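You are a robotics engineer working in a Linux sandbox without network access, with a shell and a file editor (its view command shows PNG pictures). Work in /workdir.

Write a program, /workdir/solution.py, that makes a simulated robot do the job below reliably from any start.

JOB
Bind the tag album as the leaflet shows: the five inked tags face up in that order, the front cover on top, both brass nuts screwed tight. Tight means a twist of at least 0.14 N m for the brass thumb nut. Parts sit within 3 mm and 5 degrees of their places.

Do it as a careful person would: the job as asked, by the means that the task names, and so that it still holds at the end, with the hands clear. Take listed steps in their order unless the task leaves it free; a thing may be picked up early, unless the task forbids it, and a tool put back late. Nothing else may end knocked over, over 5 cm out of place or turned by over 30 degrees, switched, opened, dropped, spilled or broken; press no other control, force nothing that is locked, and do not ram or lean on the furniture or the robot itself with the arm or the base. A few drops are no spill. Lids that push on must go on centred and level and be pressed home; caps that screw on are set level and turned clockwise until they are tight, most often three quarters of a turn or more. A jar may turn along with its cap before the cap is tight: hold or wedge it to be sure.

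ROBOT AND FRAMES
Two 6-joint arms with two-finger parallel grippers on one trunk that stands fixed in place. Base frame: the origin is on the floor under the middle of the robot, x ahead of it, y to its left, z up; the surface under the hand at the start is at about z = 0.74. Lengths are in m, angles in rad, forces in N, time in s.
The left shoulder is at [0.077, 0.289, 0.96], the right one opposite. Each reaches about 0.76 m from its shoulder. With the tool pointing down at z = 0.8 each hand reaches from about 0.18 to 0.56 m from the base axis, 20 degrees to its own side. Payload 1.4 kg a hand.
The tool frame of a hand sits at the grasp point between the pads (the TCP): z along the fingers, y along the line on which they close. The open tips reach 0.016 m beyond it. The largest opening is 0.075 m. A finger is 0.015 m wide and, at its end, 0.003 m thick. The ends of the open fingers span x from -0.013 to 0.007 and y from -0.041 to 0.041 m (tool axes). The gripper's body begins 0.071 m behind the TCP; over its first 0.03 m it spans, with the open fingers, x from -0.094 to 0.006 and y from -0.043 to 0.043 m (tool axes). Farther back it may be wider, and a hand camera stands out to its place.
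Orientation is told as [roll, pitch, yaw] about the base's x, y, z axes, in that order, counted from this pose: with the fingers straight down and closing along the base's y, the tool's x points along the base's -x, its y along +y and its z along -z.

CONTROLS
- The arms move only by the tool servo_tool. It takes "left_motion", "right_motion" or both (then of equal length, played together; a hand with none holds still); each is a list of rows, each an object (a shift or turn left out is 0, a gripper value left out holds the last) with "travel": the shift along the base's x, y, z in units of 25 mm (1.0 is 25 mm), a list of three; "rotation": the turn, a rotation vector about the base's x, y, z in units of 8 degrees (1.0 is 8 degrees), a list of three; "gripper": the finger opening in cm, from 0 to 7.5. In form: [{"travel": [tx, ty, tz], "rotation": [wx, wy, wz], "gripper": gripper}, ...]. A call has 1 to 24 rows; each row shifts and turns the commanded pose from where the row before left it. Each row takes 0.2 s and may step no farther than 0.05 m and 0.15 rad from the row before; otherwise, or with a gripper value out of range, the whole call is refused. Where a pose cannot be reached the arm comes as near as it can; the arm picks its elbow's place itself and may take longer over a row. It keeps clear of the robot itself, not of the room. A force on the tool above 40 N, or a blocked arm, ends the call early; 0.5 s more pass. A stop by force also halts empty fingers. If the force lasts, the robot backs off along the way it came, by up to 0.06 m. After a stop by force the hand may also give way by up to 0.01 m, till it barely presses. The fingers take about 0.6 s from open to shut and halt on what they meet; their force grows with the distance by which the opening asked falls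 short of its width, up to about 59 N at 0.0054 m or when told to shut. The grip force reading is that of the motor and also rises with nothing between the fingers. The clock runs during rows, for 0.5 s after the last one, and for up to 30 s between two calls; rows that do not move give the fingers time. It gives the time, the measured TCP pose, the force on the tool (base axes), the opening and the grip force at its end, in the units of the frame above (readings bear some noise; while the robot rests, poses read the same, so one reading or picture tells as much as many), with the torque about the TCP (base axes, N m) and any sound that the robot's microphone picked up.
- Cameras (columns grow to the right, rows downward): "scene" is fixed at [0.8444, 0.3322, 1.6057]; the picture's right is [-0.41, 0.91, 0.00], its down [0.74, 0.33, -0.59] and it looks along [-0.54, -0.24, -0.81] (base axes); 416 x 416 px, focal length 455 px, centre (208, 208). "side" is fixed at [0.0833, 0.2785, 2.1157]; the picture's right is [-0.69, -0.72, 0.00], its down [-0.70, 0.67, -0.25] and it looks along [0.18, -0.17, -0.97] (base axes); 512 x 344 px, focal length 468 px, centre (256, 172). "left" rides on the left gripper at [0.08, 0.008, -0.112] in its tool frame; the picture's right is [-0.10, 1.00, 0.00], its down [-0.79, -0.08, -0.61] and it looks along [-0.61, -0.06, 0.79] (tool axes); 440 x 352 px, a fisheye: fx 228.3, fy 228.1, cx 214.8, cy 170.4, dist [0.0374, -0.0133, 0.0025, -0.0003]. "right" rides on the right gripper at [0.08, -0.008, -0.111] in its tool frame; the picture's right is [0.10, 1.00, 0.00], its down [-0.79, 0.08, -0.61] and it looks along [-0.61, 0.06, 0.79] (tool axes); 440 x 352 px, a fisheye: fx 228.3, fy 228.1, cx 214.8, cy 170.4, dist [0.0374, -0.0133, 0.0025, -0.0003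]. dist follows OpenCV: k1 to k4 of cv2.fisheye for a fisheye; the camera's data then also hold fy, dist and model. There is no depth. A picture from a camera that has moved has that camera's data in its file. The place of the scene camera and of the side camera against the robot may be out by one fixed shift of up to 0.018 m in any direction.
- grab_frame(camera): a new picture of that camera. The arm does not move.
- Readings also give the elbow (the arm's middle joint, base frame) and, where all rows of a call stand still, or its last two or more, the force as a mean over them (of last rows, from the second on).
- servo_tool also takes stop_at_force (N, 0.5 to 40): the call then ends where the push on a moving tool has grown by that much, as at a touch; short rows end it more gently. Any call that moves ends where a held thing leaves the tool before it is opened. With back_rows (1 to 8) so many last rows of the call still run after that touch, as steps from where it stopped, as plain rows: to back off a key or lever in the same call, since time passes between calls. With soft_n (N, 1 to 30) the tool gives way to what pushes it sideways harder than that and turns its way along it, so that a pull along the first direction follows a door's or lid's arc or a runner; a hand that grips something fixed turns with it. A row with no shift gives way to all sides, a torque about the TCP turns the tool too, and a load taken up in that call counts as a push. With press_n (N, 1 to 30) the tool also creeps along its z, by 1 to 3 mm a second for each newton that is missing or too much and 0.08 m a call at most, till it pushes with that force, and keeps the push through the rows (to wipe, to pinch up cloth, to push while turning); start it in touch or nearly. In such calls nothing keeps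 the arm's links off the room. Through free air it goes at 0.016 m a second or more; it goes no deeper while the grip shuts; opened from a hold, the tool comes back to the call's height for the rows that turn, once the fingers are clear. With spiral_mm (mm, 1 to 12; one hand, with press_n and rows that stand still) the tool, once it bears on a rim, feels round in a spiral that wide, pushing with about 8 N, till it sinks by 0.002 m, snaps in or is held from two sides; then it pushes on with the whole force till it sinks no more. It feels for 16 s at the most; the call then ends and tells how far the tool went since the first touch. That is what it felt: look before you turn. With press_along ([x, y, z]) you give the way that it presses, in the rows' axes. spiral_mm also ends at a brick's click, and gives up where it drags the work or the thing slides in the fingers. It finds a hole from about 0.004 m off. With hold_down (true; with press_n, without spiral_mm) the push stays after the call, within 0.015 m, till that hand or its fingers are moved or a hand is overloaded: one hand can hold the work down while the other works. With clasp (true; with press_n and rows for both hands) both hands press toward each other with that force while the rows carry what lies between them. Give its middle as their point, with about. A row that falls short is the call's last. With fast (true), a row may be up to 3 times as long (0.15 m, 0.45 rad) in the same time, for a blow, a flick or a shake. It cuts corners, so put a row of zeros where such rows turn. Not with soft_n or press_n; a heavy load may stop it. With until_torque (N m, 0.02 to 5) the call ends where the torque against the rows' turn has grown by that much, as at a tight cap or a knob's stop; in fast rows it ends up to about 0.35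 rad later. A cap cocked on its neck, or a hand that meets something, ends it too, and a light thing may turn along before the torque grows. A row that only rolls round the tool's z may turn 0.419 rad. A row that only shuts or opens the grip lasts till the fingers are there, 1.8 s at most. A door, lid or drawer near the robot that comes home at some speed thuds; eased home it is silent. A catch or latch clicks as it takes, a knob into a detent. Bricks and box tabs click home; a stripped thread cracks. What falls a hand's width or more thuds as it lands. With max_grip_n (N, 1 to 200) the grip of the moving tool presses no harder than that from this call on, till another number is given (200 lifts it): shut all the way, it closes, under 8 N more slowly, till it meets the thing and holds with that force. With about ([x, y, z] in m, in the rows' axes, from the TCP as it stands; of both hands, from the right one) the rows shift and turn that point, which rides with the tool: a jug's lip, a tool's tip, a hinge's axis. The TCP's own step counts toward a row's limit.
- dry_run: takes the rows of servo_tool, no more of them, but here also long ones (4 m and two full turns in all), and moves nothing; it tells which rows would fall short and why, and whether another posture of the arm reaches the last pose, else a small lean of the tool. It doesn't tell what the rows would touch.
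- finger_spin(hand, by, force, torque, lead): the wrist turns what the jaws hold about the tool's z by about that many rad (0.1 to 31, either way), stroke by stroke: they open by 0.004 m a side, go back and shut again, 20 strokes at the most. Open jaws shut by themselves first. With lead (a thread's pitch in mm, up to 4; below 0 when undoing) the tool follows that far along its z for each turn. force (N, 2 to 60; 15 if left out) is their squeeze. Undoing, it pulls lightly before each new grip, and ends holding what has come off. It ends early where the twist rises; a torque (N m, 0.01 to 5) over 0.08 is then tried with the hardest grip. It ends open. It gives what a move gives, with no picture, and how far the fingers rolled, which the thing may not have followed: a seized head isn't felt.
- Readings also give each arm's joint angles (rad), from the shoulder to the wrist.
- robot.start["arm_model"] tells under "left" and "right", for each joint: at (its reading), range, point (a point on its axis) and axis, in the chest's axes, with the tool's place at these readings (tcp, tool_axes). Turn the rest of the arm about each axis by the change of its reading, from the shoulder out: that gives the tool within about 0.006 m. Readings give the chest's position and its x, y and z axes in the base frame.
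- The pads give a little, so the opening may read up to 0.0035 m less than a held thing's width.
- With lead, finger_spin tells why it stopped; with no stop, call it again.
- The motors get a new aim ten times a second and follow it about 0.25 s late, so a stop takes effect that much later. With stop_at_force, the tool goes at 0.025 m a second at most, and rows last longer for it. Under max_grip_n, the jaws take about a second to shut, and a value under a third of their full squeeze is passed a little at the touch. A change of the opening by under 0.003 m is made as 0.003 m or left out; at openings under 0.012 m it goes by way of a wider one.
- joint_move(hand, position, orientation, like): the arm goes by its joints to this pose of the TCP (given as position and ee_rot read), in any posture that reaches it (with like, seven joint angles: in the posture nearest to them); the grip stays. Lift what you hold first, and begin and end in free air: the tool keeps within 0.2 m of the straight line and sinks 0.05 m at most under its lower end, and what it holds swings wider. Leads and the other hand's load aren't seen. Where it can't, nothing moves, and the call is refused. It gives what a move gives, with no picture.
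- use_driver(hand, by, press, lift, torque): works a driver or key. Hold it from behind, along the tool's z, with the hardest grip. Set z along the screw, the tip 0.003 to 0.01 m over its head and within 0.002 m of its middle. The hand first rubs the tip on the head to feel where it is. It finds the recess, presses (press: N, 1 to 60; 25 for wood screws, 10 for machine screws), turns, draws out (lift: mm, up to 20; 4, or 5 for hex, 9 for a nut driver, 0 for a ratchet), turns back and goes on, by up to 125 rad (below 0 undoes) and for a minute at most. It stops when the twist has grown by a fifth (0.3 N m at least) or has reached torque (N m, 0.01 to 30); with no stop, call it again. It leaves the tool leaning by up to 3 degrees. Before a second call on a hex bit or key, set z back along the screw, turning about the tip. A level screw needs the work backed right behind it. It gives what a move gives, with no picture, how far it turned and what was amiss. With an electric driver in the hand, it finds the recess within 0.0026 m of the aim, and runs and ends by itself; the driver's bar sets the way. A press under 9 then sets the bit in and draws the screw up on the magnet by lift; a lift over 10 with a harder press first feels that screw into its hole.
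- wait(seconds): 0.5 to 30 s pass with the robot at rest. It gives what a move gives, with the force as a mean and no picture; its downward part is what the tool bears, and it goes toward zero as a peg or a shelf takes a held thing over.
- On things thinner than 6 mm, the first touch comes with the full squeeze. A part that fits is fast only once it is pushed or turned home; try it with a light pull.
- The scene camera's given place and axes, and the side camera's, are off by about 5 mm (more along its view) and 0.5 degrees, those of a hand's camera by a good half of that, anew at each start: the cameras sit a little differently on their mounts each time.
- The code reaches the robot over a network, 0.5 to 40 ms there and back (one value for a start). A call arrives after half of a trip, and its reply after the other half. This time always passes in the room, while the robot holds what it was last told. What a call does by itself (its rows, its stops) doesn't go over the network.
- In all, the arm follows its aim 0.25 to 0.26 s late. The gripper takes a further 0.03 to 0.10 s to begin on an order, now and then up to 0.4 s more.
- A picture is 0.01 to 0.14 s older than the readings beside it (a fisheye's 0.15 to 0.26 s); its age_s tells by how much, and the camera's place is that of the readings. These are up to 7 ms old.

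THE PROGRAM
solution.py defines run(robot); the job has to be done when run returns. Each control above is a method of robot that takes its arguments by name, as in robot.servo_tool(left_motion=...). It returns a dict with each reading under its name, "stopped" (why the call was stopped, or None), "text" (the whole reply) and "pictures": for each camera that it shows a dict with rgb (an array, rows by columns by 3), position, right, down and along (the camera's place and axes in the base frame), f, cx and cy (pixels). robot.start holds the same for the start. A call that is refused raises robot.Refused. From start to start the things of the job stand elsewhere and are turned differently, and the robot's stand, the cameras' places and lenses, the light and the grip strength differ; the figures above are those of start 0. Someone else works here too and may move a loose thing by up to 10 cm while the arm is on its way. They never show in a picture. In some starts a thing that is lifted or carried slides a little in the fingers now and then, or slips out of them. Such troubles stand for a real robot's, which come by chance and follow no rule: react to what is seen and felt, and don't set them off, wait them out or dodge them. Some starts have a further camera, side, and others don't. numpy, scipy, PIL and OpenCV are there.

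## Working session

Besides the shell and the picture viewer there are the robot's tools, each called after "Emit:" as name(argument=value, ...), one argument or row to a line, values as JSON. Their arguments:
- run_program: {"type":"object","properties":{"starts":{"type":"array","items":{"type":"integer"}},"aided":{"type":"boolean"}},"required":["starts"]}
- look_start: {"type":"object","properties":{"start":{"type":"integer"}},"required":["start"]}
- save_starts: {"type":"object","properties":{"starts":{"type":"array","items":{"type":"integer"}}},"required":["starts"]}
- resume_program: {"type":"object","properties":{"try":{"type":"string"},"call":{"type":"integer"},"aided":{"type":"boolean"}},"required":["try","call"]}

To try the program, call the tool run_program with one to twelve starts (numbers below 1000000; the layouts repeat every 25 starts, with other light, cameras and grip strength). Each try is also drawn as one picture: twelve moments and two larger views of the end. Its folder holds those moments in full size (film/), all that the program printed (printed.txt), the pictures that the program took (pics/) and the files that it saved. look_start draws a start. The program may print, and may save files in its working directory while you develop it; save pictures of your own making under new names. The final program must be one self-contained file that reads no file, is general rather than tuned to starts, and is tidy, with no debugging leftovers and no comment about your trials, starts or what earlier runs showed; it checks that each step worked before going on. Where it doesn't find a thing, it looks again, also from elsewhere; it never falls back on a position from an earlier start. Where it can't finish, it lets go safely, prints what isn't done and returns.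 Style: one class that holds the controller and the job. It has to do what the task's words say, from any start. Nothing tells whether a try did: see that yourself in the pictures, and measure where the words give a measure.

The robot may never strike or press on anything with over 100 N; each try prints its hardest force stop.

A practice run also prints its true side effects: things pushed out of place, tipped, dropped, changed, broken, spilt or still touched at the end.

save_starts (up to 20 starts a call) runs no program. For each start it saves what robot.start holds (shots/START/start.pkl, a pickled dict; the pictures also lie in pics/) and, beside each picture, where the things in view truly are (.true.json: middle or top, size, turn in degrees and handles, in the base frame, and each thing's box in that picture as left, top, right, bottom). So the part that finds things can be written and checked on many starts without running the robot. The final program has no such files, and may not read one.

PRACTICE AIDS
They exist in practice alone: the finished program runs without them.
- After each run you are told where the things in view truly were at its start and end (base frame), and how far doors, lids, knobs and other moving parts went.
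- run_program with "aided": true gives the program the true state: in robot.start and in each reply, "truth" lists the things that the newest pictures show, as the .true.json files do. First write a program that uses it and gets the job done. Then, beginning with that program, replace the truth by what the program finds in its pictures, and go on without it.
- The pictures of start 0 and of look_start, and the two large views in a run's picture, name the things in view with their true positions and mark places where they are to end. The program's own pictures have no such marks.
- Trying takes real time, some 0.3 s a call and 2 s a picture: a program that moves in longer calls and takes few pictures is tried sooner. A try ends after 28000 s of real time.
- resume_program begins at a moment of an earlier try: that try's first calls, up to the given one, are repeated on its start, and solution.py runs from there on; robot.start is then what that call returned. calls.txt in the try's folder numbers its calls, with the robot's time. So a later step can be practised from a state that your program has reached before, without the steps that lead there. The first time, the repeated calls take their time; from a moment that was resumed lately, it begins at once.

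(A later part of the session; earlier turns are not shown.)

```bash
cd /workdir; ls; wc -l src/*.py; cat src/00_head.py
```

```text
a10.py
a11.py
a12.py
a13.py
a2.py
a3.py
a4.py
a5.py
a6.py
a7.py
a8.py
a9.py
built.py
c1.pkl
c1.py
c2.py
c3.pkl
c3.py
c4.py
c5.py
cam.py
col.pkl
col2.pkl
d1.py
d2.py
d3.py
d3a.err
d3b.err
d4.py
devh.py
devlog.py
dv.py
e1.py
exp10.py
exp11.py
exp12.py
exp13.py
exp14.py
exp15.py
exp16.py
exp17.py
exp2.py
exp3.py
exp4.py
exp5.py
exp6.py
exp7.py
exp8.py
exp9.py
full.py
k1.py
kin.py
layouts.pkl
m1.py
m2.py
m3.py
mk.py
mont.py
nut1.pkl
nut2.pkl
pics
plot.py
r1.pkl
r2.pkl
runs
shots
solution.py
src
src_v1
src_v2
start0
t1.py
t2.py
t3.py
t4.py
t5.py
t6.py
tr.py
v
vm.py
vw.py
  197 src/00_head.py
  192 src/10_move.py
  334 src/20_see.py
  132 src/30_find.py
  363 src/40_job.py
 1218 total
"""Binds the tag album: five tags and the front cover onto the posts, then both nuts.

The arms' readings are too rough for the posts, so the hand's camera guides every
approach.  Parts are found by colour and shape; a Kalman filter then fits their outlines
to the edges in each picture and so tracks the parts and the error of the arm's joints.
One arm works at a time while the other waits aside.

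Poses are 4x4 matrices.  A part's frame sits in the middle of its top face, x along
its length towards the tags' eyelet, y towards the edge with the holes.
"""
from itertools import product
from types import SimpleNamespace

import cv2
import numpy as np
from scipy.ndimage import gaussian_filter1d, maximum_filter1d
from scipy.optimize import least_squares
from scipy.spatial.transform import Rotation

SIDES = {"left": 1, "right": -1}
ARM, BACK, COVER = "arm", "album back", "front cover"
TAGS = ("blue tag", "green tag", "yellow tag", "orange tag", "pink tag")  # in the leaflet's order
LEAVES = TAGS + (COVER,)
NUTS = ("first nut", "second nut")
BOARDS = {"left": "left board", "right": "right board"}

TABLE = 0.74
SLAT = 0.008  # the leaves wait on slats of this height
POSTS = np.array([[-0.034, 0.018], [0.030, 0.018]])
POST_HEIGHT = 0.025
NUT_HEIGHT = 0.012
NUT_SOCKET = 0.0037  # a nut slides this far onto its post before the thread takes
PITCH = 0.0008
STROKE = 1.6  # the wrist turns a nut from this roll to its opposite
STROKE_LEAN = 0.15  # brings the wrist nearly over the nut

TIP = np.array([0.005, 0.0, 0.015])  # middle of the fingertips in the tool frame
PAD = np.array([0.002, 0.0, 0.011])  # where the pads hold a round thing best
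JOINTS = [0, 1, 3, 4, 5, 6]  # the readings that belong to real joints
FRICTION = np.array([0.008, 0.032, 0.018, 0.022, 0.018, 0.015])  # first guess of how far each joint trails
SCATTER = np.array([0.002, 0.003, 0.003, 0.003, 0.002, 0.002])  # how well a joint can be stopped
STIFFNESS = np.array([80.0, 80.0, 80.0, 10.0, 10.0, 10.0])  # N m a radian
ARM_DOUBT = np.array([0.015, 0.025, 0.035, 0.04, 0.04, 0.04])  # how far a joint may be from its reading
BENT_ELBOW = 0.5

SURVEY = ((0.42, 0.33), (0.53, 0.36), (0.55, 0.22), (0.42, 0.18), (0.53, 0.05), (0.40, 0.02))  # spots on a hand's side
CELL = 0.002
GRID = np.stack(np.meshgrid(np.arange(0.16, 0.74, CELL), np.arange(-0.6, 0.6, CELL)), -1)

WOOD = np.array([168.0, 128.0, 82.0])  # the table's usual colour; pictures are scaled so that it turns mid-grey
# Mean and spread of the logarithms of red to green, blue to green and green, counted from the table's colour.
COLOURS = {"wood": ((0, 0, 0), (0.04, 0.06, 0.22)),
           "grey": ((-0.25, 0.4, -0.1), (0.04, 0.06, 0.3)),
           "brown": ((0.05, 0.2, -0.7), (0.06, 0.08, 0.3)),
           "brass": ((0.01, -0.38, -0.1), (0.06, 0.14, 0.3)),
           "blue": ((-0.45, 1.0, -0.5), (0.12, 0.2, 0.4)),
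           "green": ((-0.75, -0.5, -0.1), (0.16, 0.2, 0.35)),
           "yellow": ((-0.07, -0.9, 0.1), (0.07, 0.35, 0.35)),
           "orange": ((0.4, -0.7, -0.4), (0.13, 0.28, 0.35)),
           "pink": ((0.42, 0.65, -0.4), (0.17, 0.13, 0.4))}


def turn(vector):
    return cv2.Rodrigues(np.asarray(vector, float))[0]


def pose(place=(0, 0, 0), axes=None):
    result = np.eye(4)
    result[:3, 3] = place
    if axes is not None:
        result[:3, :3] = axes
    return result


def flat(x, y, z=0.0, yaw=0.0):
    return pose((x, y, z), turn((0, 0, yaw)))


def inv(a):
    return pose(-a[:3, :3].T @ a[:3, 3], a[:3, :3].T)


def apply(a, points):
    return np.asarray(points) @ a[:3, :3].T + a[:3, 3]


def rotvec(axes):
    return Rotation.from_matrix(axes).as_rotvec()


def gap(a, b):
    """Shift and turn, in the base's axes, that take pose a to pose b."""
    return np.r_[b[:3, 3] - a[:3, 3], rotvec(b[:3, :3] @ a[:3, :3].T)]


def shifted(a, step):
    return pose(a[:3, 3] + step[:3], turn(step[3:]) @ a[:3, :3])


def raised(a, height):
    return pose(a[:3, 3] + [0, 0, height], a[:3, :3])


def yaw_of(a):
    return np.arctan2(-a[0, 1], a[1, 1])


def wrap(angle):
    return (angle + np.pi) % (2 * np.pi) - np.pi


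def tool_axes(yaw=0.0, lean=0.0):
    """Fingers down, leaning forward by lean, with the whole hand turned by yaw."""
    return turn((0, 0, yaw)) @ turn((0, -lean, 0)) @ np.diag([-1.0, 1.0, -1.0])


def grip_pose(point, yaw, lean, spot=PAD):
    """Tool pose with a spot of the hand at the point."""
    axes = tool_axes(yaw, lean)
    return pose(point - axes @ spot, axes)


def tolerances(frame, *sizes):
    """Weights for misses along and about the axes of a frame."""
    return np.kron(np.eye(2), frame[:3, :3].T) / np.array(sizes)[:, None]


def rectangle(length, width, cut=0.0):
    x, y = length / 2, width / 2
    corners = [(x, cut - y), (x, y - cut), (x - cut, y), (-x, y), (-x, -y), (x - cut, -y)]
    return np.array(corners if cut else corners[:2] + corners[3:5])


def edge_marks(outline, drop, corner=0.0, pitch=0.006):
    """Short stretches of an outline to look for: x, y, outward normal, length, side and depth of the lower edge."""
    marks = []
    for side, (a, b) in enumerate(zip(outline, np.roll(outline, -1, 0))):
        size = np.linalg.norm(b - a)
        along, span = (b - a) / size, size - 2 * corner
        count = max(1, round(span / pitch))
        marks += [[*(a + along * (corner + span * (i + 0.5) / count)), along[1], -along[0], span / count, side, drop]
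                  for i in range(count)]
    return np.array(marks)


def make_shapes():
    """What each part looks like.

    level is the height of its top where it waits; mixes of red, green and blue fall across its edge from the inside out.
    """
    def shape(outline, thickness, level, colour, mixes, marks):
        return SimpleNamespace(outline=outline, width=np.ptp(outline[:, 1]), thickness=thickness, level=TABLE + level,
                               colour=colour, mixes=np.array(mixes, np.float32), marks=marks, bleed=0.0)

    tag, plate, board = rectangle(0.108, 0.054, 0.008), rectangle(0.114, 0.058), rectangle(0.26, 0.26)
    emblem_marks = edge_marks(rectangle(0.0306, 0.0306)[::-1] - [0, 0.01], -0.0006, 0.003)
    emblem_marks[:, 5] += 4
    rim = 0.0095 * np.array([(np.cos(a), np.sin(a)) for a in np.arange(24) * np.pi / 12])
    rim_marks = edge_marks(rim, 0.0074)
    rim_marks[:, 5] //= 3
    inks = ([(-1.3, 0, 0.65)], [(-0.7, 1.2, -0.5)], [(0, 1, -0.65), (0.25, 0.6, -0.85)], [(1.3, -1, 0), (0.9, -0.2, -0.7)],
            [(0.8, -1.2, 0.4)])
    shapes = {name: shape(tag, 0.0024, 0.0104 + SLAT, name.split()[0], ink, edge_marks(tag, 0, 0.002))
              for name, ink in zip(TAGS, inks)}
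    shapes[COVER] = shape(plate, 0.0048, 0.0128 + SLAT, "brown", [(-0.4, -0.5, 0), (1, 0, -1)],
                          np.vstack([edge_marks(plate, 0.0048, 0.004), emblem_marks]))
    shapes[BACK] = shape(plate, 0.0058, 0.0058, "brown", [(-0.6, -0.3, 0)], edge_marks(plate, 0.0058, 0.004))
    for name in BOARDS.values():
        shapes[name] = shape(board, 0.008, 0.008, "grey", [(-1.3, 0, 0.65)], edge_marks(board, 0.008, 0.005, 0.0125))
    for name in NUTS:
        shapes[name] = shape(rim, 0.0074, 0.008 + NUT_HEIGHT, "brass", [(0.2, 0.35, -0.65)], rim_marks)
    return shapes


SHAPES = make_shapes()
SLOTS = {name: slice(6 * i, 6 * i + 6) for i, name in enumerate((ARM, *SHAPES))}


class AlbumBinder:
    def __init__(self, robot):
        self.robot = robot
        self.reading = robot.start
        self.arms = {hand: self.make_arm(hand) for hand in SIDES}
        self.arm = self.arms["right"]  # the arm at work
        self.places = {}  # pose of each tracked part: in the world, or on its carrier
        self.carriers = {}  # the arm for the part that it holds, the album's back for what is on the posts
        self.hints = {}  # where the parts that are not tracked were last seen
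        self.spread = np.zeros((6 * len(SLOTS),) * 2)  # joint covariance of the arm's error and the places
        self.doubt(ARM, ARM_DOUBT)
        self.dice = np.random.default_rng(0)
        self.origin = None  # joint readings at which the held part was taken
        self.stack = []  # leaves on the posts
        self.turned = {}  # for each nut on a post, how far it has been turned
        self.twists = {nut: [] for nut in NUTS}  # the torques read on the way
        self.felt = {nut: 0 for nut in NUTS}  # in how many grips it has been felt tight
        self.press = 14.0  # how hard the hand bears down on a nut, so that the album does not turn with it
```

```bash
cd /workdir; cat src/10_move.py
```

```text
    # ------------------------------------------------------------------ arms

    def make_arm(self, hand):
        model = self.robot.start["arm_model"][hand]
        chest = pose(self.reading["chest position"], turn(rotvec(np.transpose(self.reading["chest axes"]))))
        axes = np.array(model["axis"])[JOINTS]
        tool = self.read_pose(hand)
        return SimpleNamespace(
            hand=hand, zero=np.array(model["at"])[JOINTS], limits=np.array(model["range"])[JOINTS],
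            points=apply(chest, model["point"])[JOINTS],
            axes=axes / np.linalg.norm(axes, axis=1)[:, None] @ chest[:3, :3].T,
            rest=chest @ pose(model["tcp"], turn(rotvec(np.transpose(model["tool_axes"])))),
            mount=inv(tool) @ self.camera_pose(self.robot.start["pictures"][hand]),
            angles=np.array(self.reading[hand + "_joint angles"])[JOINTS],
            offset=np.zeros(6),  # true joint angles less the read ones
            lag=np.array([-FRICTION, FRICTION]),  # command less reading after a move down, and after one up
            command=tool, known=(None, None), woods=[])

    def read(self, quantity):
        return self.reading[f"{self.arm.hand}_{quantity}"]

    def read_pose(self, hand):
        axes = Rotation.from_euler("xyz", self.reading[hand + "_ee_rot"]).as_matrix() @ tool_axes()
        return pose(self.reading[hand + "_position"], axes)

    def forward(self, angles):
        """Tool pose at these joint angles, and its Jacobian in the base's axes."""
        arm, chain, axes, points = self.arm, np.eye(4), [], []
        if not np.array_equal(angles, arm.known[0]):
            for axis, point, angle in zip(arm.axes, arm.points, angles - arm.zero):
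                axes.append(chain[:3, :3] @ axis)
                points.append(apply(chain, point))
                spin = turn(axis * angle)
                chain = chain @ pose(point - spin @ point, spin)
            tool = chain @ arm.rest
            arm.known = angles.copy(), (tool, np.vstack([np.cross(axes, tool[:3, 3] - points).T, np.transpose(axes)]))
        return arm.known[1]

    def tool(self, angles=None):
        """Where the tool truly is at the present or the given readings, as far as the pictures have shown."""
        return self.forward((self.arm.angles if angles is None else angles) + self.arm.offset)[0].copy()

    def jacobian(self):
        return self.forward(self.arm.angles + self.arm.offset)[1]

    def heading(self, point):
        x, y = point[:2] - self.arm.points[0, :2]
        return np.arctan2(y, x)

    def distance(self, hand, point):
        return np.linalg.norm(point[:2] - self.arms[hand].points[0, :2])

    def nearest(self, point):
        return min(SIDES, key=lambda hand: self.distance(hand, point))

    def solve(self, goal, near=None):
        """Joint readings at which the tool truly is at the goal, or None where that is out of easy reach."""
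        arm, heading = self.arm, self.heading(goal[:3, 3])
        sense = np.sign(arm.axes[0, 2])
        usual = np.array([sense * heading, 0.5, 1.4, 1.1, 1.57, -sense * wrap(yaw_of(goal) - heading)])
        angles = usual if near is None else near
        for _ in range(30):
            tool, jacobian = self.forward(angles + arm.offset)
            miss = gap(tool, goal)
            if np.abs(miss).max() < 1e-6:
                inside = (angles > arm.limits[:, 0] + 0.05).all() and (angles < arm.limits[:, 1] - 0.05).all()
                return angles if inside and angles[2] > BENT_ELBOW else None
            step = np.linalg.solve(jacobian.T @ jacobian + 1e-6 * np.eye(6), jacobian.T @ miss)
            angles = angles + step / max(1, np.abs(step).max() / 0.3)
        return None

    def reaches(self, *goals):
        """Whether the arm gets to these poses from above, with some room to correct."""
        solutions = (self.solve(raised(goal, height)) for goal in goals for height in (0, 0.06))
        return all(angles is not None and angles[2] > BENT_ELBOW + 0.15
                   and np.abs(self.arm.limits - angles[:, None]).min() > 0.11 for angles in solutions)

    def note(self, reply):
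        """Takes in new readings; after a move the joints, and a part in the fingers, are known less well."""
        self.reading = reply
        angles = np.array(self.read("joint angles"))[JOINTS]
        moved, self.arm.angles = np.abs(angles - self.arm.angles), angles
        self.doubt(ARM, min(moved.max(), 0.004) + 0.02 * moved + 0.005 * moved.max(), keep=True)
        if self.held():
            self.doubt(self.held(), min(moved.max(), 0.2) * np.array([0.01, 0.002, 0.005, 0.08, 0.15, 0.05]), keep=True)

    def send(self, commands, grip=None, **options):
        """Plays commanded poses as rows, cutting up any step that is too long for one."""
        arm, rows = self.arm, []
        for command in commands:
            step = gap(arm.command, command)
            count = 1 + int(max(np.linalg.norm(step[:3]) / 0.048, np.linalg.norm(step[3:]) / 0.145))
            rows += [{"travel": (step[:3] / count / 0.025).tolist(),
                      "rotation": (step[3:] / count / np.radians(8)).tolist()}] * count
            arm.command = command
        if grip is not None:
            rows[0] = dict(rows[0], gripper=100 * grip)
        for first in range(0, len(rows), 24):
            self.note(self.robot.servo_tool(**{arm.hand + "_motion": rows[first:first + 24]}, **options))
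            if self.reading["stopped"] or "out of reach" in self.reading["text"]:
                arm.command = self.read_pose(arm.hand)
                if self.held() and "left the tool" in self.reading["text"]:
                    self.forget(self.held())
                raise RuntimeError(f"the {arm.hand} arm stopped early ({self.reading['stopped'] or 'out of reach'})")

    def follow(self, path, grip=None, press=0.0):
        """Takes the joints through these readings, leading each by its friction.

        They come to rest at the end, or with press keep bearing down by about that many newtons.
        """
        arm = self.arm
        steps = np.diff([arm.angles, *path], axis=0)
        slack = arm.lag.mean(0)
        aims = path + np.where(np.abs(steps) > 1e-6, np.where(steps > 0, arm.lag[1], arm.lag[0]), slack)
        if press:
            aims = aims - [press * self.forward(angles)[1][2] / STIFFNESS for angles in path]
        aims = [*aims, aims[-1], aims[-1]] + ([] if press else [path[-1] + slack])
        self.send([self.forward(aim)[0] for aim in aims], grip)
        run = steps[-4:].sum(0)
        rate = 0.4 * np.clip(np.abs(run) / 0.008, 0, 1) * (run * steps[-1] > 0) * (not press)
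        arm.lag[(run > 0).astype(int), range(6)] += rate * np.clip(path[-1] - arm.angles, -0.02, 0.02)
        arm.lag = np.clip(arm.lag, np.outer([-2, 0], FRICTION) - 0.004, np.outer([0, 2], FRICTION) + 0.004)

    def shares(self, end, pace):
        """Shares of the way to these readings, one a row, that slow down towards its end."""
        length = np.abs(end - self.arm.angles).max()
        return np.sin(np.linspace(0, np.pi / 2, 3 + int(1.5 * length / pace))[1:])

    def drive(self, end, pace):
        self.follow(self.arm.angles + np.outer(self.shares(end, pace), end - self.arm.angles))

    def move(self, goal, pace=0.12, grip=None, press=0.0):
        """Takes the pads along a straight line to a pose."""
        start, end = self.arm.angles, self.solve(goal)
        if end is None:
            raise RuntimeError(f"a pose is out of the {self.arm.hand} arm's reach")
        first, last, path = apply(self.tool(), PAD), apply(goal, PAD), []
        for share in self.shares(end, pace):
            angles = start + share * (end - start)
            axes = self.tool(angles)[:3, :3]
            straight = self.solve(pose(first + share * (last - first) - axes @ PAD, axes), angles)
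            path.append(angles if straight is None else straight)
        self.follow(np.array(path), grip, press)

    def rise(self, height):
        """Lifts the tool: straight up where it can, else by the shoulder."""
        goal = raised(self.tool(), height)
        if self.solve(goal) is None:
            self.drive(self.arm.angles + np.eye(6)[1] * height / self.jacobian()[2, 1], 0.05)
        else:
            self.move(goal, 0.05)

    def get_clear(self):
        """Lifts the fingertips above everything on the table."""
        height = TABLE + 0.07 - apply(self.tool(), TIP)[2]
        if height > 0.01:
            self.rise(height)

    def nudge(self, goal, weights):
        """Corrects a small miss with the joints that promise the best result: each one used adds some scatter."""
        effect, miss = weights @ self.jacobian(), weights @ gap(self.tool(), goal)
        options = []
        for used in np.array(list(product((0, 1), repeat=6)))[1:]:
            columns = effect * used
            step = np.linalg.solve(columns.T @ columns + np.eye(6) / 0.1 ** 2, columns.T @ miss)
            options.append((np.sum((columns @ step - miss) ** 2) + np.sum((columns * SCATTER) ** 2), step))
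        self.drive(self.arm.angles + min(options, key=lambda option: option[0])[1], 0.02)

    def set_grip(self, opening, force=200):
        self.send([self.arm.command] * 3, opening, max_grip_n=force)
        return self.read("width")

    def restart_command(self):
        """In free air, makes the commanded pose a known one again after a call that ended early."""
        here = self.read_pose(self.arm.hand)
        orientation = Rotation.from_matrix(here[:3, :3] @ tool_axes().T).as_euler("xyz")
        self.note(self.robot.joint_move(hand=self.arm.hand, position=here[:3, 3].tolist(),
                                        orientation=orientation.tolist(), like=list(self.read("joint angles"))))
        self.arm.command = here

    def park(self):
        side = SIDES[self.arm.hand]
        self.get_clear()
        self.move(pose((0.24, 0.45 * side, 0.93), tool_axes(0.6 * side, 0.1)))

    def use(self, hand):
        """Hands the work to an arm, which then has to find the parts for itself."""
        if hand != self.arm.hand:
            self.park()
            self.forget_all()
            self.arm = self.arms[hand]
```

```bash
cd /workdir; cat src/20_see.py
```

```text
    # ------------------------------------------------------------------ what is where

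    def place(self, name):
        if name == ARM:
            return self.tool()
        return self.place(self.carriers[name]) @ self.places[name] if name in self.carriers else self.places[name]

    def chain(self, name):
        return [name] + (self.chain(self.carriers[name]) if name in self.carriers else [])

    def held(self):
        return next((name for name, carrier in self.carriers.items() if carrier == ARM), None)

    def stack_height(self):
        return sum(SHAPES[name].thickness for name in self.stack)

    def doubt(self, name, sigmas, keep=False):
        """Sets how unsure a pose is along and about its own axes; with keep, adds to that."""
        slot = SLOTS[name]
        if not keep:
            self.spread[slot, :] = self.spread[:, slot] = 0
        self.spread[slot, slot] += np.diag(np.square(sigmas))

    def put(self, name, place, sigmas, carrier=None):
        """Notes a part's place, in the world or on a carrier."""
        self.places[name] = place
        self.carriers.pop(name, None)
        if carrier:
            self.carriers[name] = carrier
        self.doubt(name, sigmas)

    @staticmethod
    def looseness(name, sigma):
        """Doubts for a part that lies at a place known to about sigma; a leaf may lie on or against anything."""
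        height, tilt = (0.006, 0.04) if name in LEAVES else (0.0005, 0) if name in NUTS else (0, 0)
        return [sigma, sigma, height, tilt, tilt, 0 if name in NUTS else min(sigma / 0.06, 0.1)]

    def lay(self, name, place, sigma):
        """Notes a part as lying about level."""
        self.put(name, flat(*place[:3, 3], yaw_of(place)), self.looseness(name, sigma))

    def load_album(self):
        """Notes what is on the album's posts: the top leaf and the nuts."""
        for name in [name for name, carrier in self.carriers.items() if carrier == BACK]:
            self.forget(name)
        for name in self.stack[-1:]:
            self.put(name, flat(0, 0, self.stack_height()), [0.0006, 0.0006, 0.0003, 0.004, 0.002, 0.012], BACK)
        for name, angle in self.turned.items():
            foot = max(POST_HEIGHT - NUT_SOCKET - PITCH * angle / (2 * np.pi), self.stack_height())
            self.put(name, flat(*POSTS[NUTS.index(name)], foot + NUT_HEIGHT), [0.0004, 0.0004, 0.001, 0, 0, 0], BACK)

    def forget(self, name):
        """Stops tracking a part and what it carries."""
        for other in [other for other, carrier in self.carriers.items() if carrier == name]:
            self.forget(other)
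        if name in self.places:
            self.hints[name] = self.place(name)
            self.put(name, None, np.zeros(6))
            del self.places[name]

    def forget_all(self):
        for name in list(self.places):
            self.forget(name)
        self.doubt(ARM, ARM_DOUBT)

    def whereabouts(self, name):
        return self.place(name) if name in self.places else self.hints.get(name)

    def floor(self, point):
        """Height of what lies under a point: the album, a board or the table."""
        for name in (BACK, *BOARDS.values()):
            place = self.whereabouts(name)
            if place is not None and (np.abs(apply(inv(place), point)[:2]) < SHAPES[name].outline.max(0)).all():
                return SHAPES[name].level + (self.stack_height() if name == BACK else 0)
        return TABLE

    def memory(self):
        return dict(self.places), dict(self.carriers), self.spread.copy(), self.arm.offset

    def recall(self, memory):
        places, carriers, spread, self.arm.offset = memory
        self.places, self.carriers, self.spread = dict(places), dict(carriers), spread.copy()

    # ------------------------------------------------------------------ pictures

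    @staticmethod
    def camera_pose(picture):
        axes = np.transpose([picture["right"], picture["down"], picture["along"]])
        return pose(picture["position"], turn(rotvec(axes)))

    def make_view(self, picture):
        view = SimpleNamespace(image=picture["rgb"].astype(np.float32), dist=picture["dist"],
                               focal=np.array([picture["f"], picture["fy"]]),
                               centre=np.array([picture["cx"], picture["cy"]]), opening=self.read("width"), edges={})
        finger = np.array([[0.007, 0, 0.016], [0.007, 0.003, 0.016], [0.002, 0, 0.016], [0.007, 0, -0.07],
                           [0.007, 0.026, -0.052], [0.007, 0.027, -0.068], [-0.07, 0, -0.07], [-0.07, 0.02, -0.07]])
        fingers = [(finger + [0, view.opening / 2, 0]) * [1, side, 1] for side in (-1, 1)]
        body = list(product((0.007, -0.09), (-0.056, 0.056), (-0.063, -0.2)))
        view.gripper = [self.shadow(view, corners) for corners in fingers + [body]]
        if len(self.arm.woods) < 8:
            pixels, seen = self.cells(view, TABLE)
            rgb = self.sample(view.image, pixels)[seen & (GRID[..., 0] > 0.35)] + 1
            wood = (np.abs(np.log(rgb[:, ::2] / rgb[:, 1:2] * WOOD[1] / WOOD[::2])) < 0.2).all(1)
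            if wood.sum() > 3000:
                self.arm.woods.append(np.median(rgb[wood], axis=0))
        view.image *= 128 / np.median(self.arm.woods or [WOOD], axis=0)
        return view

    def cells(self, view, level):
        """Pixels of the grid's cells at a level, and which of them are in sight."""
        points = apply(inv(self.tool()), np.dstack([GRID, np.full(GRID.shape[:2], level)]))
        pixels = self.pixels(view, points)
        seen = (np.linalg.norm(points, axis=2) < 0.42) & (self.clearance(view, pixels, []) > 2)
        seen[seen] = self.clearance(view, pixels[seen], self.shadows_over(view, level + 0.02)) > 1
        return pixels, seen

    def pixels(self, view, points):
        """Pixels of points given in the tool frame."""
        p = apply(inv(self.arm.mount), points)
        radius = np.maximum(np.hypot(p[..., 0], p[..., 1]), 1e-12)
        angle = np.minimum(np.arctan2(radius, p[..., 2]), 1.6)
        bent = angle * np.polyval([*view.dist[::-1], 1.0], angle ** 2)
        return p[..., :2] * (bent / radius)[..., None] * view.focal + view.centre

    @staticmethod
    def sample(image, pixels):
        at = pixels.reshape(-1, pixels.shape[-2], 2).astype(np.float32)
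        return cv2.remap(image, at, None, cv2.INTER_LINEAR).reshape(*pixels.shape[:-1], *image.shape[2:])

    def in_tool(self, name):
        return inv(self.tool()) @ self.place(name)

    def shadow(self, view, corners):
        """Outline in the picture of the convex body with these corners (tool frame)."""
        points = np.asarray(corners)
        blends = np.linspace(0, 0.5, 3)[:, None, None, None]
        pixels = self.pixels(view, points[:, None] * blends + points[None] * (1 - blends)).reshape(-1, 2)
        return cv2.convexHull(pixels.astype(np.float32))[:, 0]

    def part_shadow(self, view, name):
        shape = SHAPES[name]
        depth = self.stack_height() if name in self.stack else NUT_HEIGHT if name in NUTS else shape.thickness
        corners = [(x, y, z) for x, y in shape.outline[::max(1, len(shape.outline) // 12)] for z in (0, -depth)]
        return self.shadow(view, apply(self.in_tool(name), corners))

    def shadows_over(self, view, level):
        """Outlines of everything that can hide what lies at this level."""
        above = [name for name in self.places if name not in BOARDS.values()
                 and self.place(name)[2, 3] > level + 0.0005 and self.in_tool(name)[2, 3] > -0.05]
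        return view.gripper + [self.part_shadow(view, name) for name in above]

    @staticmethod
    def clearance(view, pixels, shadows):
        """How many pixels each one lies from the picture's rim and from the given outlines."""
        half = np.array(view.image.shape[1::-1]) / 2
        clear = np.minimum((half - np.abs(pixels - half)).min(-1), 245 - np.linalg.norm(pixels - half, axis=-1))
        for outline in shadows:
            sides = np.roll(outline, -1, 0) - outline
            normals = sides[:, ::-1] * [1, -1] / np.maximum(np.linalg.norm(sides, axis=1), 1e-6)[:, None]
            clear = np.minimum(clear, (pixels @ normals.T - (outline * normals).sum(1)).max(-1))
        return clear

    def calibrate(self, views):
        """Corrects the camera's place on the hand so that the fingertips appear where they are."""
        image = np.sort([view.image.mean(2) for view in views], axis=0)[len(views) // 2]
        image = cv2.resize(image, None, fx=4, fy=4, interpolation=cv2.INTER_CUBIC)
        tips = np.array([[0.007, side * (views[0].opening / 2 + 0.0016), 0.0148] for side in (-1, 1)])
        seen = []
        for x, y in ((self.pixels(views[0], tips) + 0.5) * 4).astype(int):
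            patch = image[y - 60:y + 60, x - 60:x + 60]
            dark = patch < (np.percentile(patch, 5) + np.median(patch[:60])) / 2
            labels = cv2.connectedComponents(dark.astype(np.uint8))[1]
            rows, columns = np.nonzero(labels == np.bincount(labels[-1], dark[-1]).argmax())
            end = rows < rows.min() + 6
            seen.append(np.array([columns[end].mean() + 0.5 + x - 60, rows.min() + y - 60]) / 4 - 0.5)
        found = least_squares(lambda shift: (self.pixels(views[0], tips + shift) - seen).ravel(), np.zeros(3))
        if np.abs(found.fun).max() > 1.0 or np.linalg.norm(found.x) > 0.009:
            return False
        self.arm.mount[:3, 3] -= found.x
        return True

    # ------------------------------------------------------------------ tracking by edges

    def marks(self, view, name, steps):
        """The visible marks of a part's outline and how their pixels follow the unknown poses.

        fall is how sharply the part's colour falls off at these steps along each mark's normal.
        """
        shape, frame = SHAPES[name], self.in_tool(name)
        eye = apply(inv(frame), self.arm.mount[:3, 3])
        xy, out, size, side, drop = np.hsplit(shape.marks, [2, 4, 5, 6])
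        facing = ((eye[:2] - xy) * out).sum(1) > 0
        local = np.c_[xy, -drop[:, 0] * facing]
        along = np.c_[-out[:, 1], out[:, 0], np.zeros(len(xy))] * size
        strip = self.pixels(view, apply(frame, local[:, None] + along[:, None] * np.linspace(-0.42, 0.42, 7)[:, None]))
        points, pixel = apply(frame, local), strip[:, 3]
        run = strip[:, -1] - strip[:, 0]
        length = np.maximum(np.linalg.norm(run, axis=1), 1e-9)
        normal = run[:, ::-1] * [-1, 1] / length[:, None]
        moved = self.pixels(view, points[:, None] + 1e-5 * np.eye(3)) - pixel[:, None]
        slope = (moved * normal[:, None]).sum(2) / 1e-5
        jacobian = np.zeros((len(xy), len(self.spread)))
        for link in self.chain(name):
            if link != ARM:
                frame = self.in_tool(link)
                own = slope @ frame[:3, :3]
                jacobian[:, SLOTS[link]] = np.c_[own, np.cross(apply(inv(frame), points), own)]
        if ARM not in self.chain(name):
            joints = np.kron(np.eye(2), self.tool()[:3, :3].T) @ self.jacobian()
            jacobian[:, SLOTS[ARM]] = -np.c_[slope, np.cross(points, slope)] @ joints
        lines = strip[:, :, None] + normal[:, None, None] * (steps + shape.bleed)[:, None]
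        profile = self.sample(view.image, lines).mean(1) @ shape.mixes.T
        fall = (-2 * gaussian_filter1d(profile, 1.6, axis=1, order=1, mode="nearest")).max(2)
        shadows = self.shadows_over(view, self.place(name)[2, 3])
        clear = self.clearance(view, lines[:, ::6].reshape(-1, 2), shadows).reshape(len(xy), 2, -1).min(1)
        keep = (clear[:, len(steps) // 2] > 3) & (length > 0.8) & (np.linalg.norm(points, axis=1) < 0.4)
        side = side[keep, 0].astype(int)
        marks = dict(fall=fall[keep], free=clear[keep] > 0.5, jacobian=jacobian[keep], side=side,
                     owner=np.full(len(side), name), variance=0.2 ** 2 + 0.12 ** 2 * np.bincount(side)[side])
        marks["strip"] = strip[keep]  #D
        return marks

    def consensus(self, marks, steps):
        """Offsets of the marks under the likely pose that lays the most of them on strong edges."""
        fall = np.maximum(marks.fall, 0) * marks.free
        response = np.where(marks.free, fall / np.maximum(fall.max(1, keepdims=True), 8), 0.25)
        sizes, modes = np.linalg.eigh(marks.jacobian @ self.spread @ marks.jacobian.T)
        modes = (modes * np.sqrt(np.abs(sizes)))[:, -6:]
        guesses = np.zeros((1, modes.shape[1]))
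        for scatter, blur in ((1.3, 11), (0.4, 7), (0.15, 3), (0.05, 1)):
            children = self.dice.normal(self.dice.choice(guesses, 2000), scatter)
            guesses = np.vstack([guesses, children])
            columns = np.clip(np.rint(2 * (guesses @ modes.T - steps[0])).astype(int), 0, len(steps) - 1)
            scores = maximum_filter1d(response, blur)[np.arange(len(modes)), columns].sum(1)
            guesses = guesses[np.argsort(0.2 * np.square(guesses).sum(1) - scores)[:40]]
        return modes @ guesses[0]

    @staticmethod
    def nearby_edges(marks, steps, expected):
        """Offset of the best edge near where each mark is expected, and how far it can be trusted."""
        fall = marks.fall[:, 1:-1] * marks.free[:, 1:-1]
        peak = (fall >= marks.fall[:, :-2]) & (fall >= marks.fall[:, 2:])
        distance = np.abs(steps[1:-1] - expected[:, None])
        merit = np.where(peak & (distance <= 2.3), fall * (1 - 0.08 * distance ** 2), 0)
        rows, best = np.arange(len(fall)), merit.argmax(1) + 1
        before, strength, after = (marks.fall[rows, best + i] for i in (-1, 0, 1))
        offset = steps[best] + 0.25 * (after - before) / np.maximum(2 * strength - before - after, 1e-3)
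        rival = np.maximum((fall * (distance <= 5)).max(1), 1)
        trust = np.clip((strength - 1.5) / 4, 0, 1) * np.clip(4 * strength / rival - 1, 0, 1) * (merit.max(1) > 0)
        return np.where(trust > 0, offset, expected), trust

    def correct(self, step):
        self.arm.offset = self.arm.offset + step[SLOTS[ARM]]
        for name, place in self.places.items():
            self.places[name] = place @ pose(step[SLOTS[name]][:3], turn(step[SLOTS[name]][3:]))

    def fit(self, view, name):
        """Updates the arm's error and the places from the edges of a part and of what it carries.

        Returns for each of them whether its visible marks met an edge.
        """
        members = [other for other in self.places if name in self.chain(other)]
        prior, total, posterior = self.spread, np.zeros(len(self.spread)), self.spread
        for reach in (24, 7, 7, 7):
            steps = np.arange(-reach, reach + 0.1, 0.5)
            found = [self.marks(view, other, steps) for other in members]
            marks = SimpleNamespace(**{key: np.concatenate([one[key] for one in found]) for key in found[0]})
            if not len(marks.side):
                return {other: np.zeros(0, bool) for other in members}
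            expected = self.consensus(marks, steps) if reach > 7 else np.zeros(len(marks.side))
            offset, trust = self.nearby_edges(marks, steps, expected)
            for tolerance in (1.8, 1.1, 0.7, 0.55):
                weighted = marks.jacobian.T * trust / marks.variance / (1 + ((offset - expected) / tolerance) ** 2) ** 2
                posterior = np.linalg.solve(np.eye(len(prior)) + prior @ weighted @ marks.jacobian, prior)
                step = posterior @ weighted @ (offset + marks.jacobian @ total) - total
                expected = marks.jacobian @ step
            total += step
            self.correct(step)
        self.spread = (posterior + posterior.T) / 2
        met = (trust > 0.3) & (np.abs(offset - expected) < 0.9)
        view.strips = {**getattr(view, "strips", {}), **{other: marks.strip[marks.owner == other] for other in members}}  #D
        view.sides = marks.side[met]
        return {other: met[marks.owner == other] for other in members}

    def track(self, view, name, trusting):
        """Fits a tracked part to a picture, a second time more freely if it fits badly; drops it if it is not there."""
        def count(edges):
            return sum(met.sum() for met in edges.values())

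        before = self.memory()
        edges = self.fit(view, name)
        if not trusting and any(len(met) >= 6 and met.mean() < 0.65 for met in edges.values()):
            after, strips = self.memory(), view.strips  #D
            after = self.memory()
            self.recall(before)
            if name == self.held():
                self.doubt(name, [0.006, 0.001, 0.003, 0.04, 0.15, 0.04], keep=True)
            else:
                self.doubt(name, self.looseness(name, 0.005), keep=True)
                self.doubt(ARM, ARM_DOUBT / 3, keep=True)
            if name == BACK:
                self.load_album()
            freer = self.fit(view, name)
            self.say("refit", name, count(edges), count(freer), sum(map(len, freer.values())))  #D
            if count(freer) > 1.1 * count(edges) + 2:
                edges = freer
            else:
                self.recall(after)
                view.strips = strips  #D
        view.edges.update(edges)
        seen = sum(map(len, edges.values()))
        if seen >= 8 and count(edges) < 0.45 * seen and not trusting:
            self.say("lost", name, count(edges), seen)  #D
            self.recall(before)
            if name != self.held():
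                self.forget(name)

    def look(self, *wanted, trusting=False):
        """Takes a picture, updates what is tracked and searches it for the wanted parts that are not.

        With trusting, nothing is dropped for want of edges.
        """
        view = self.make_view(self.robot.grab_frame(camera=self.arm.hand)["pictures"][self.arm.hand])
        self.examine(view, wanted, trusting)
        return view

    def examine(self, view, wanted=(), trusting=False):
        for name in dict.fromkeys([self.held(), *BOARDS.values(), *self.places]):
            if name in self.places and self.carriers.get(name) != BACK:
                self.track(view, name, trusting)
        for name in wanted:
            if name not in self.places:
                self.find(view, name)
```

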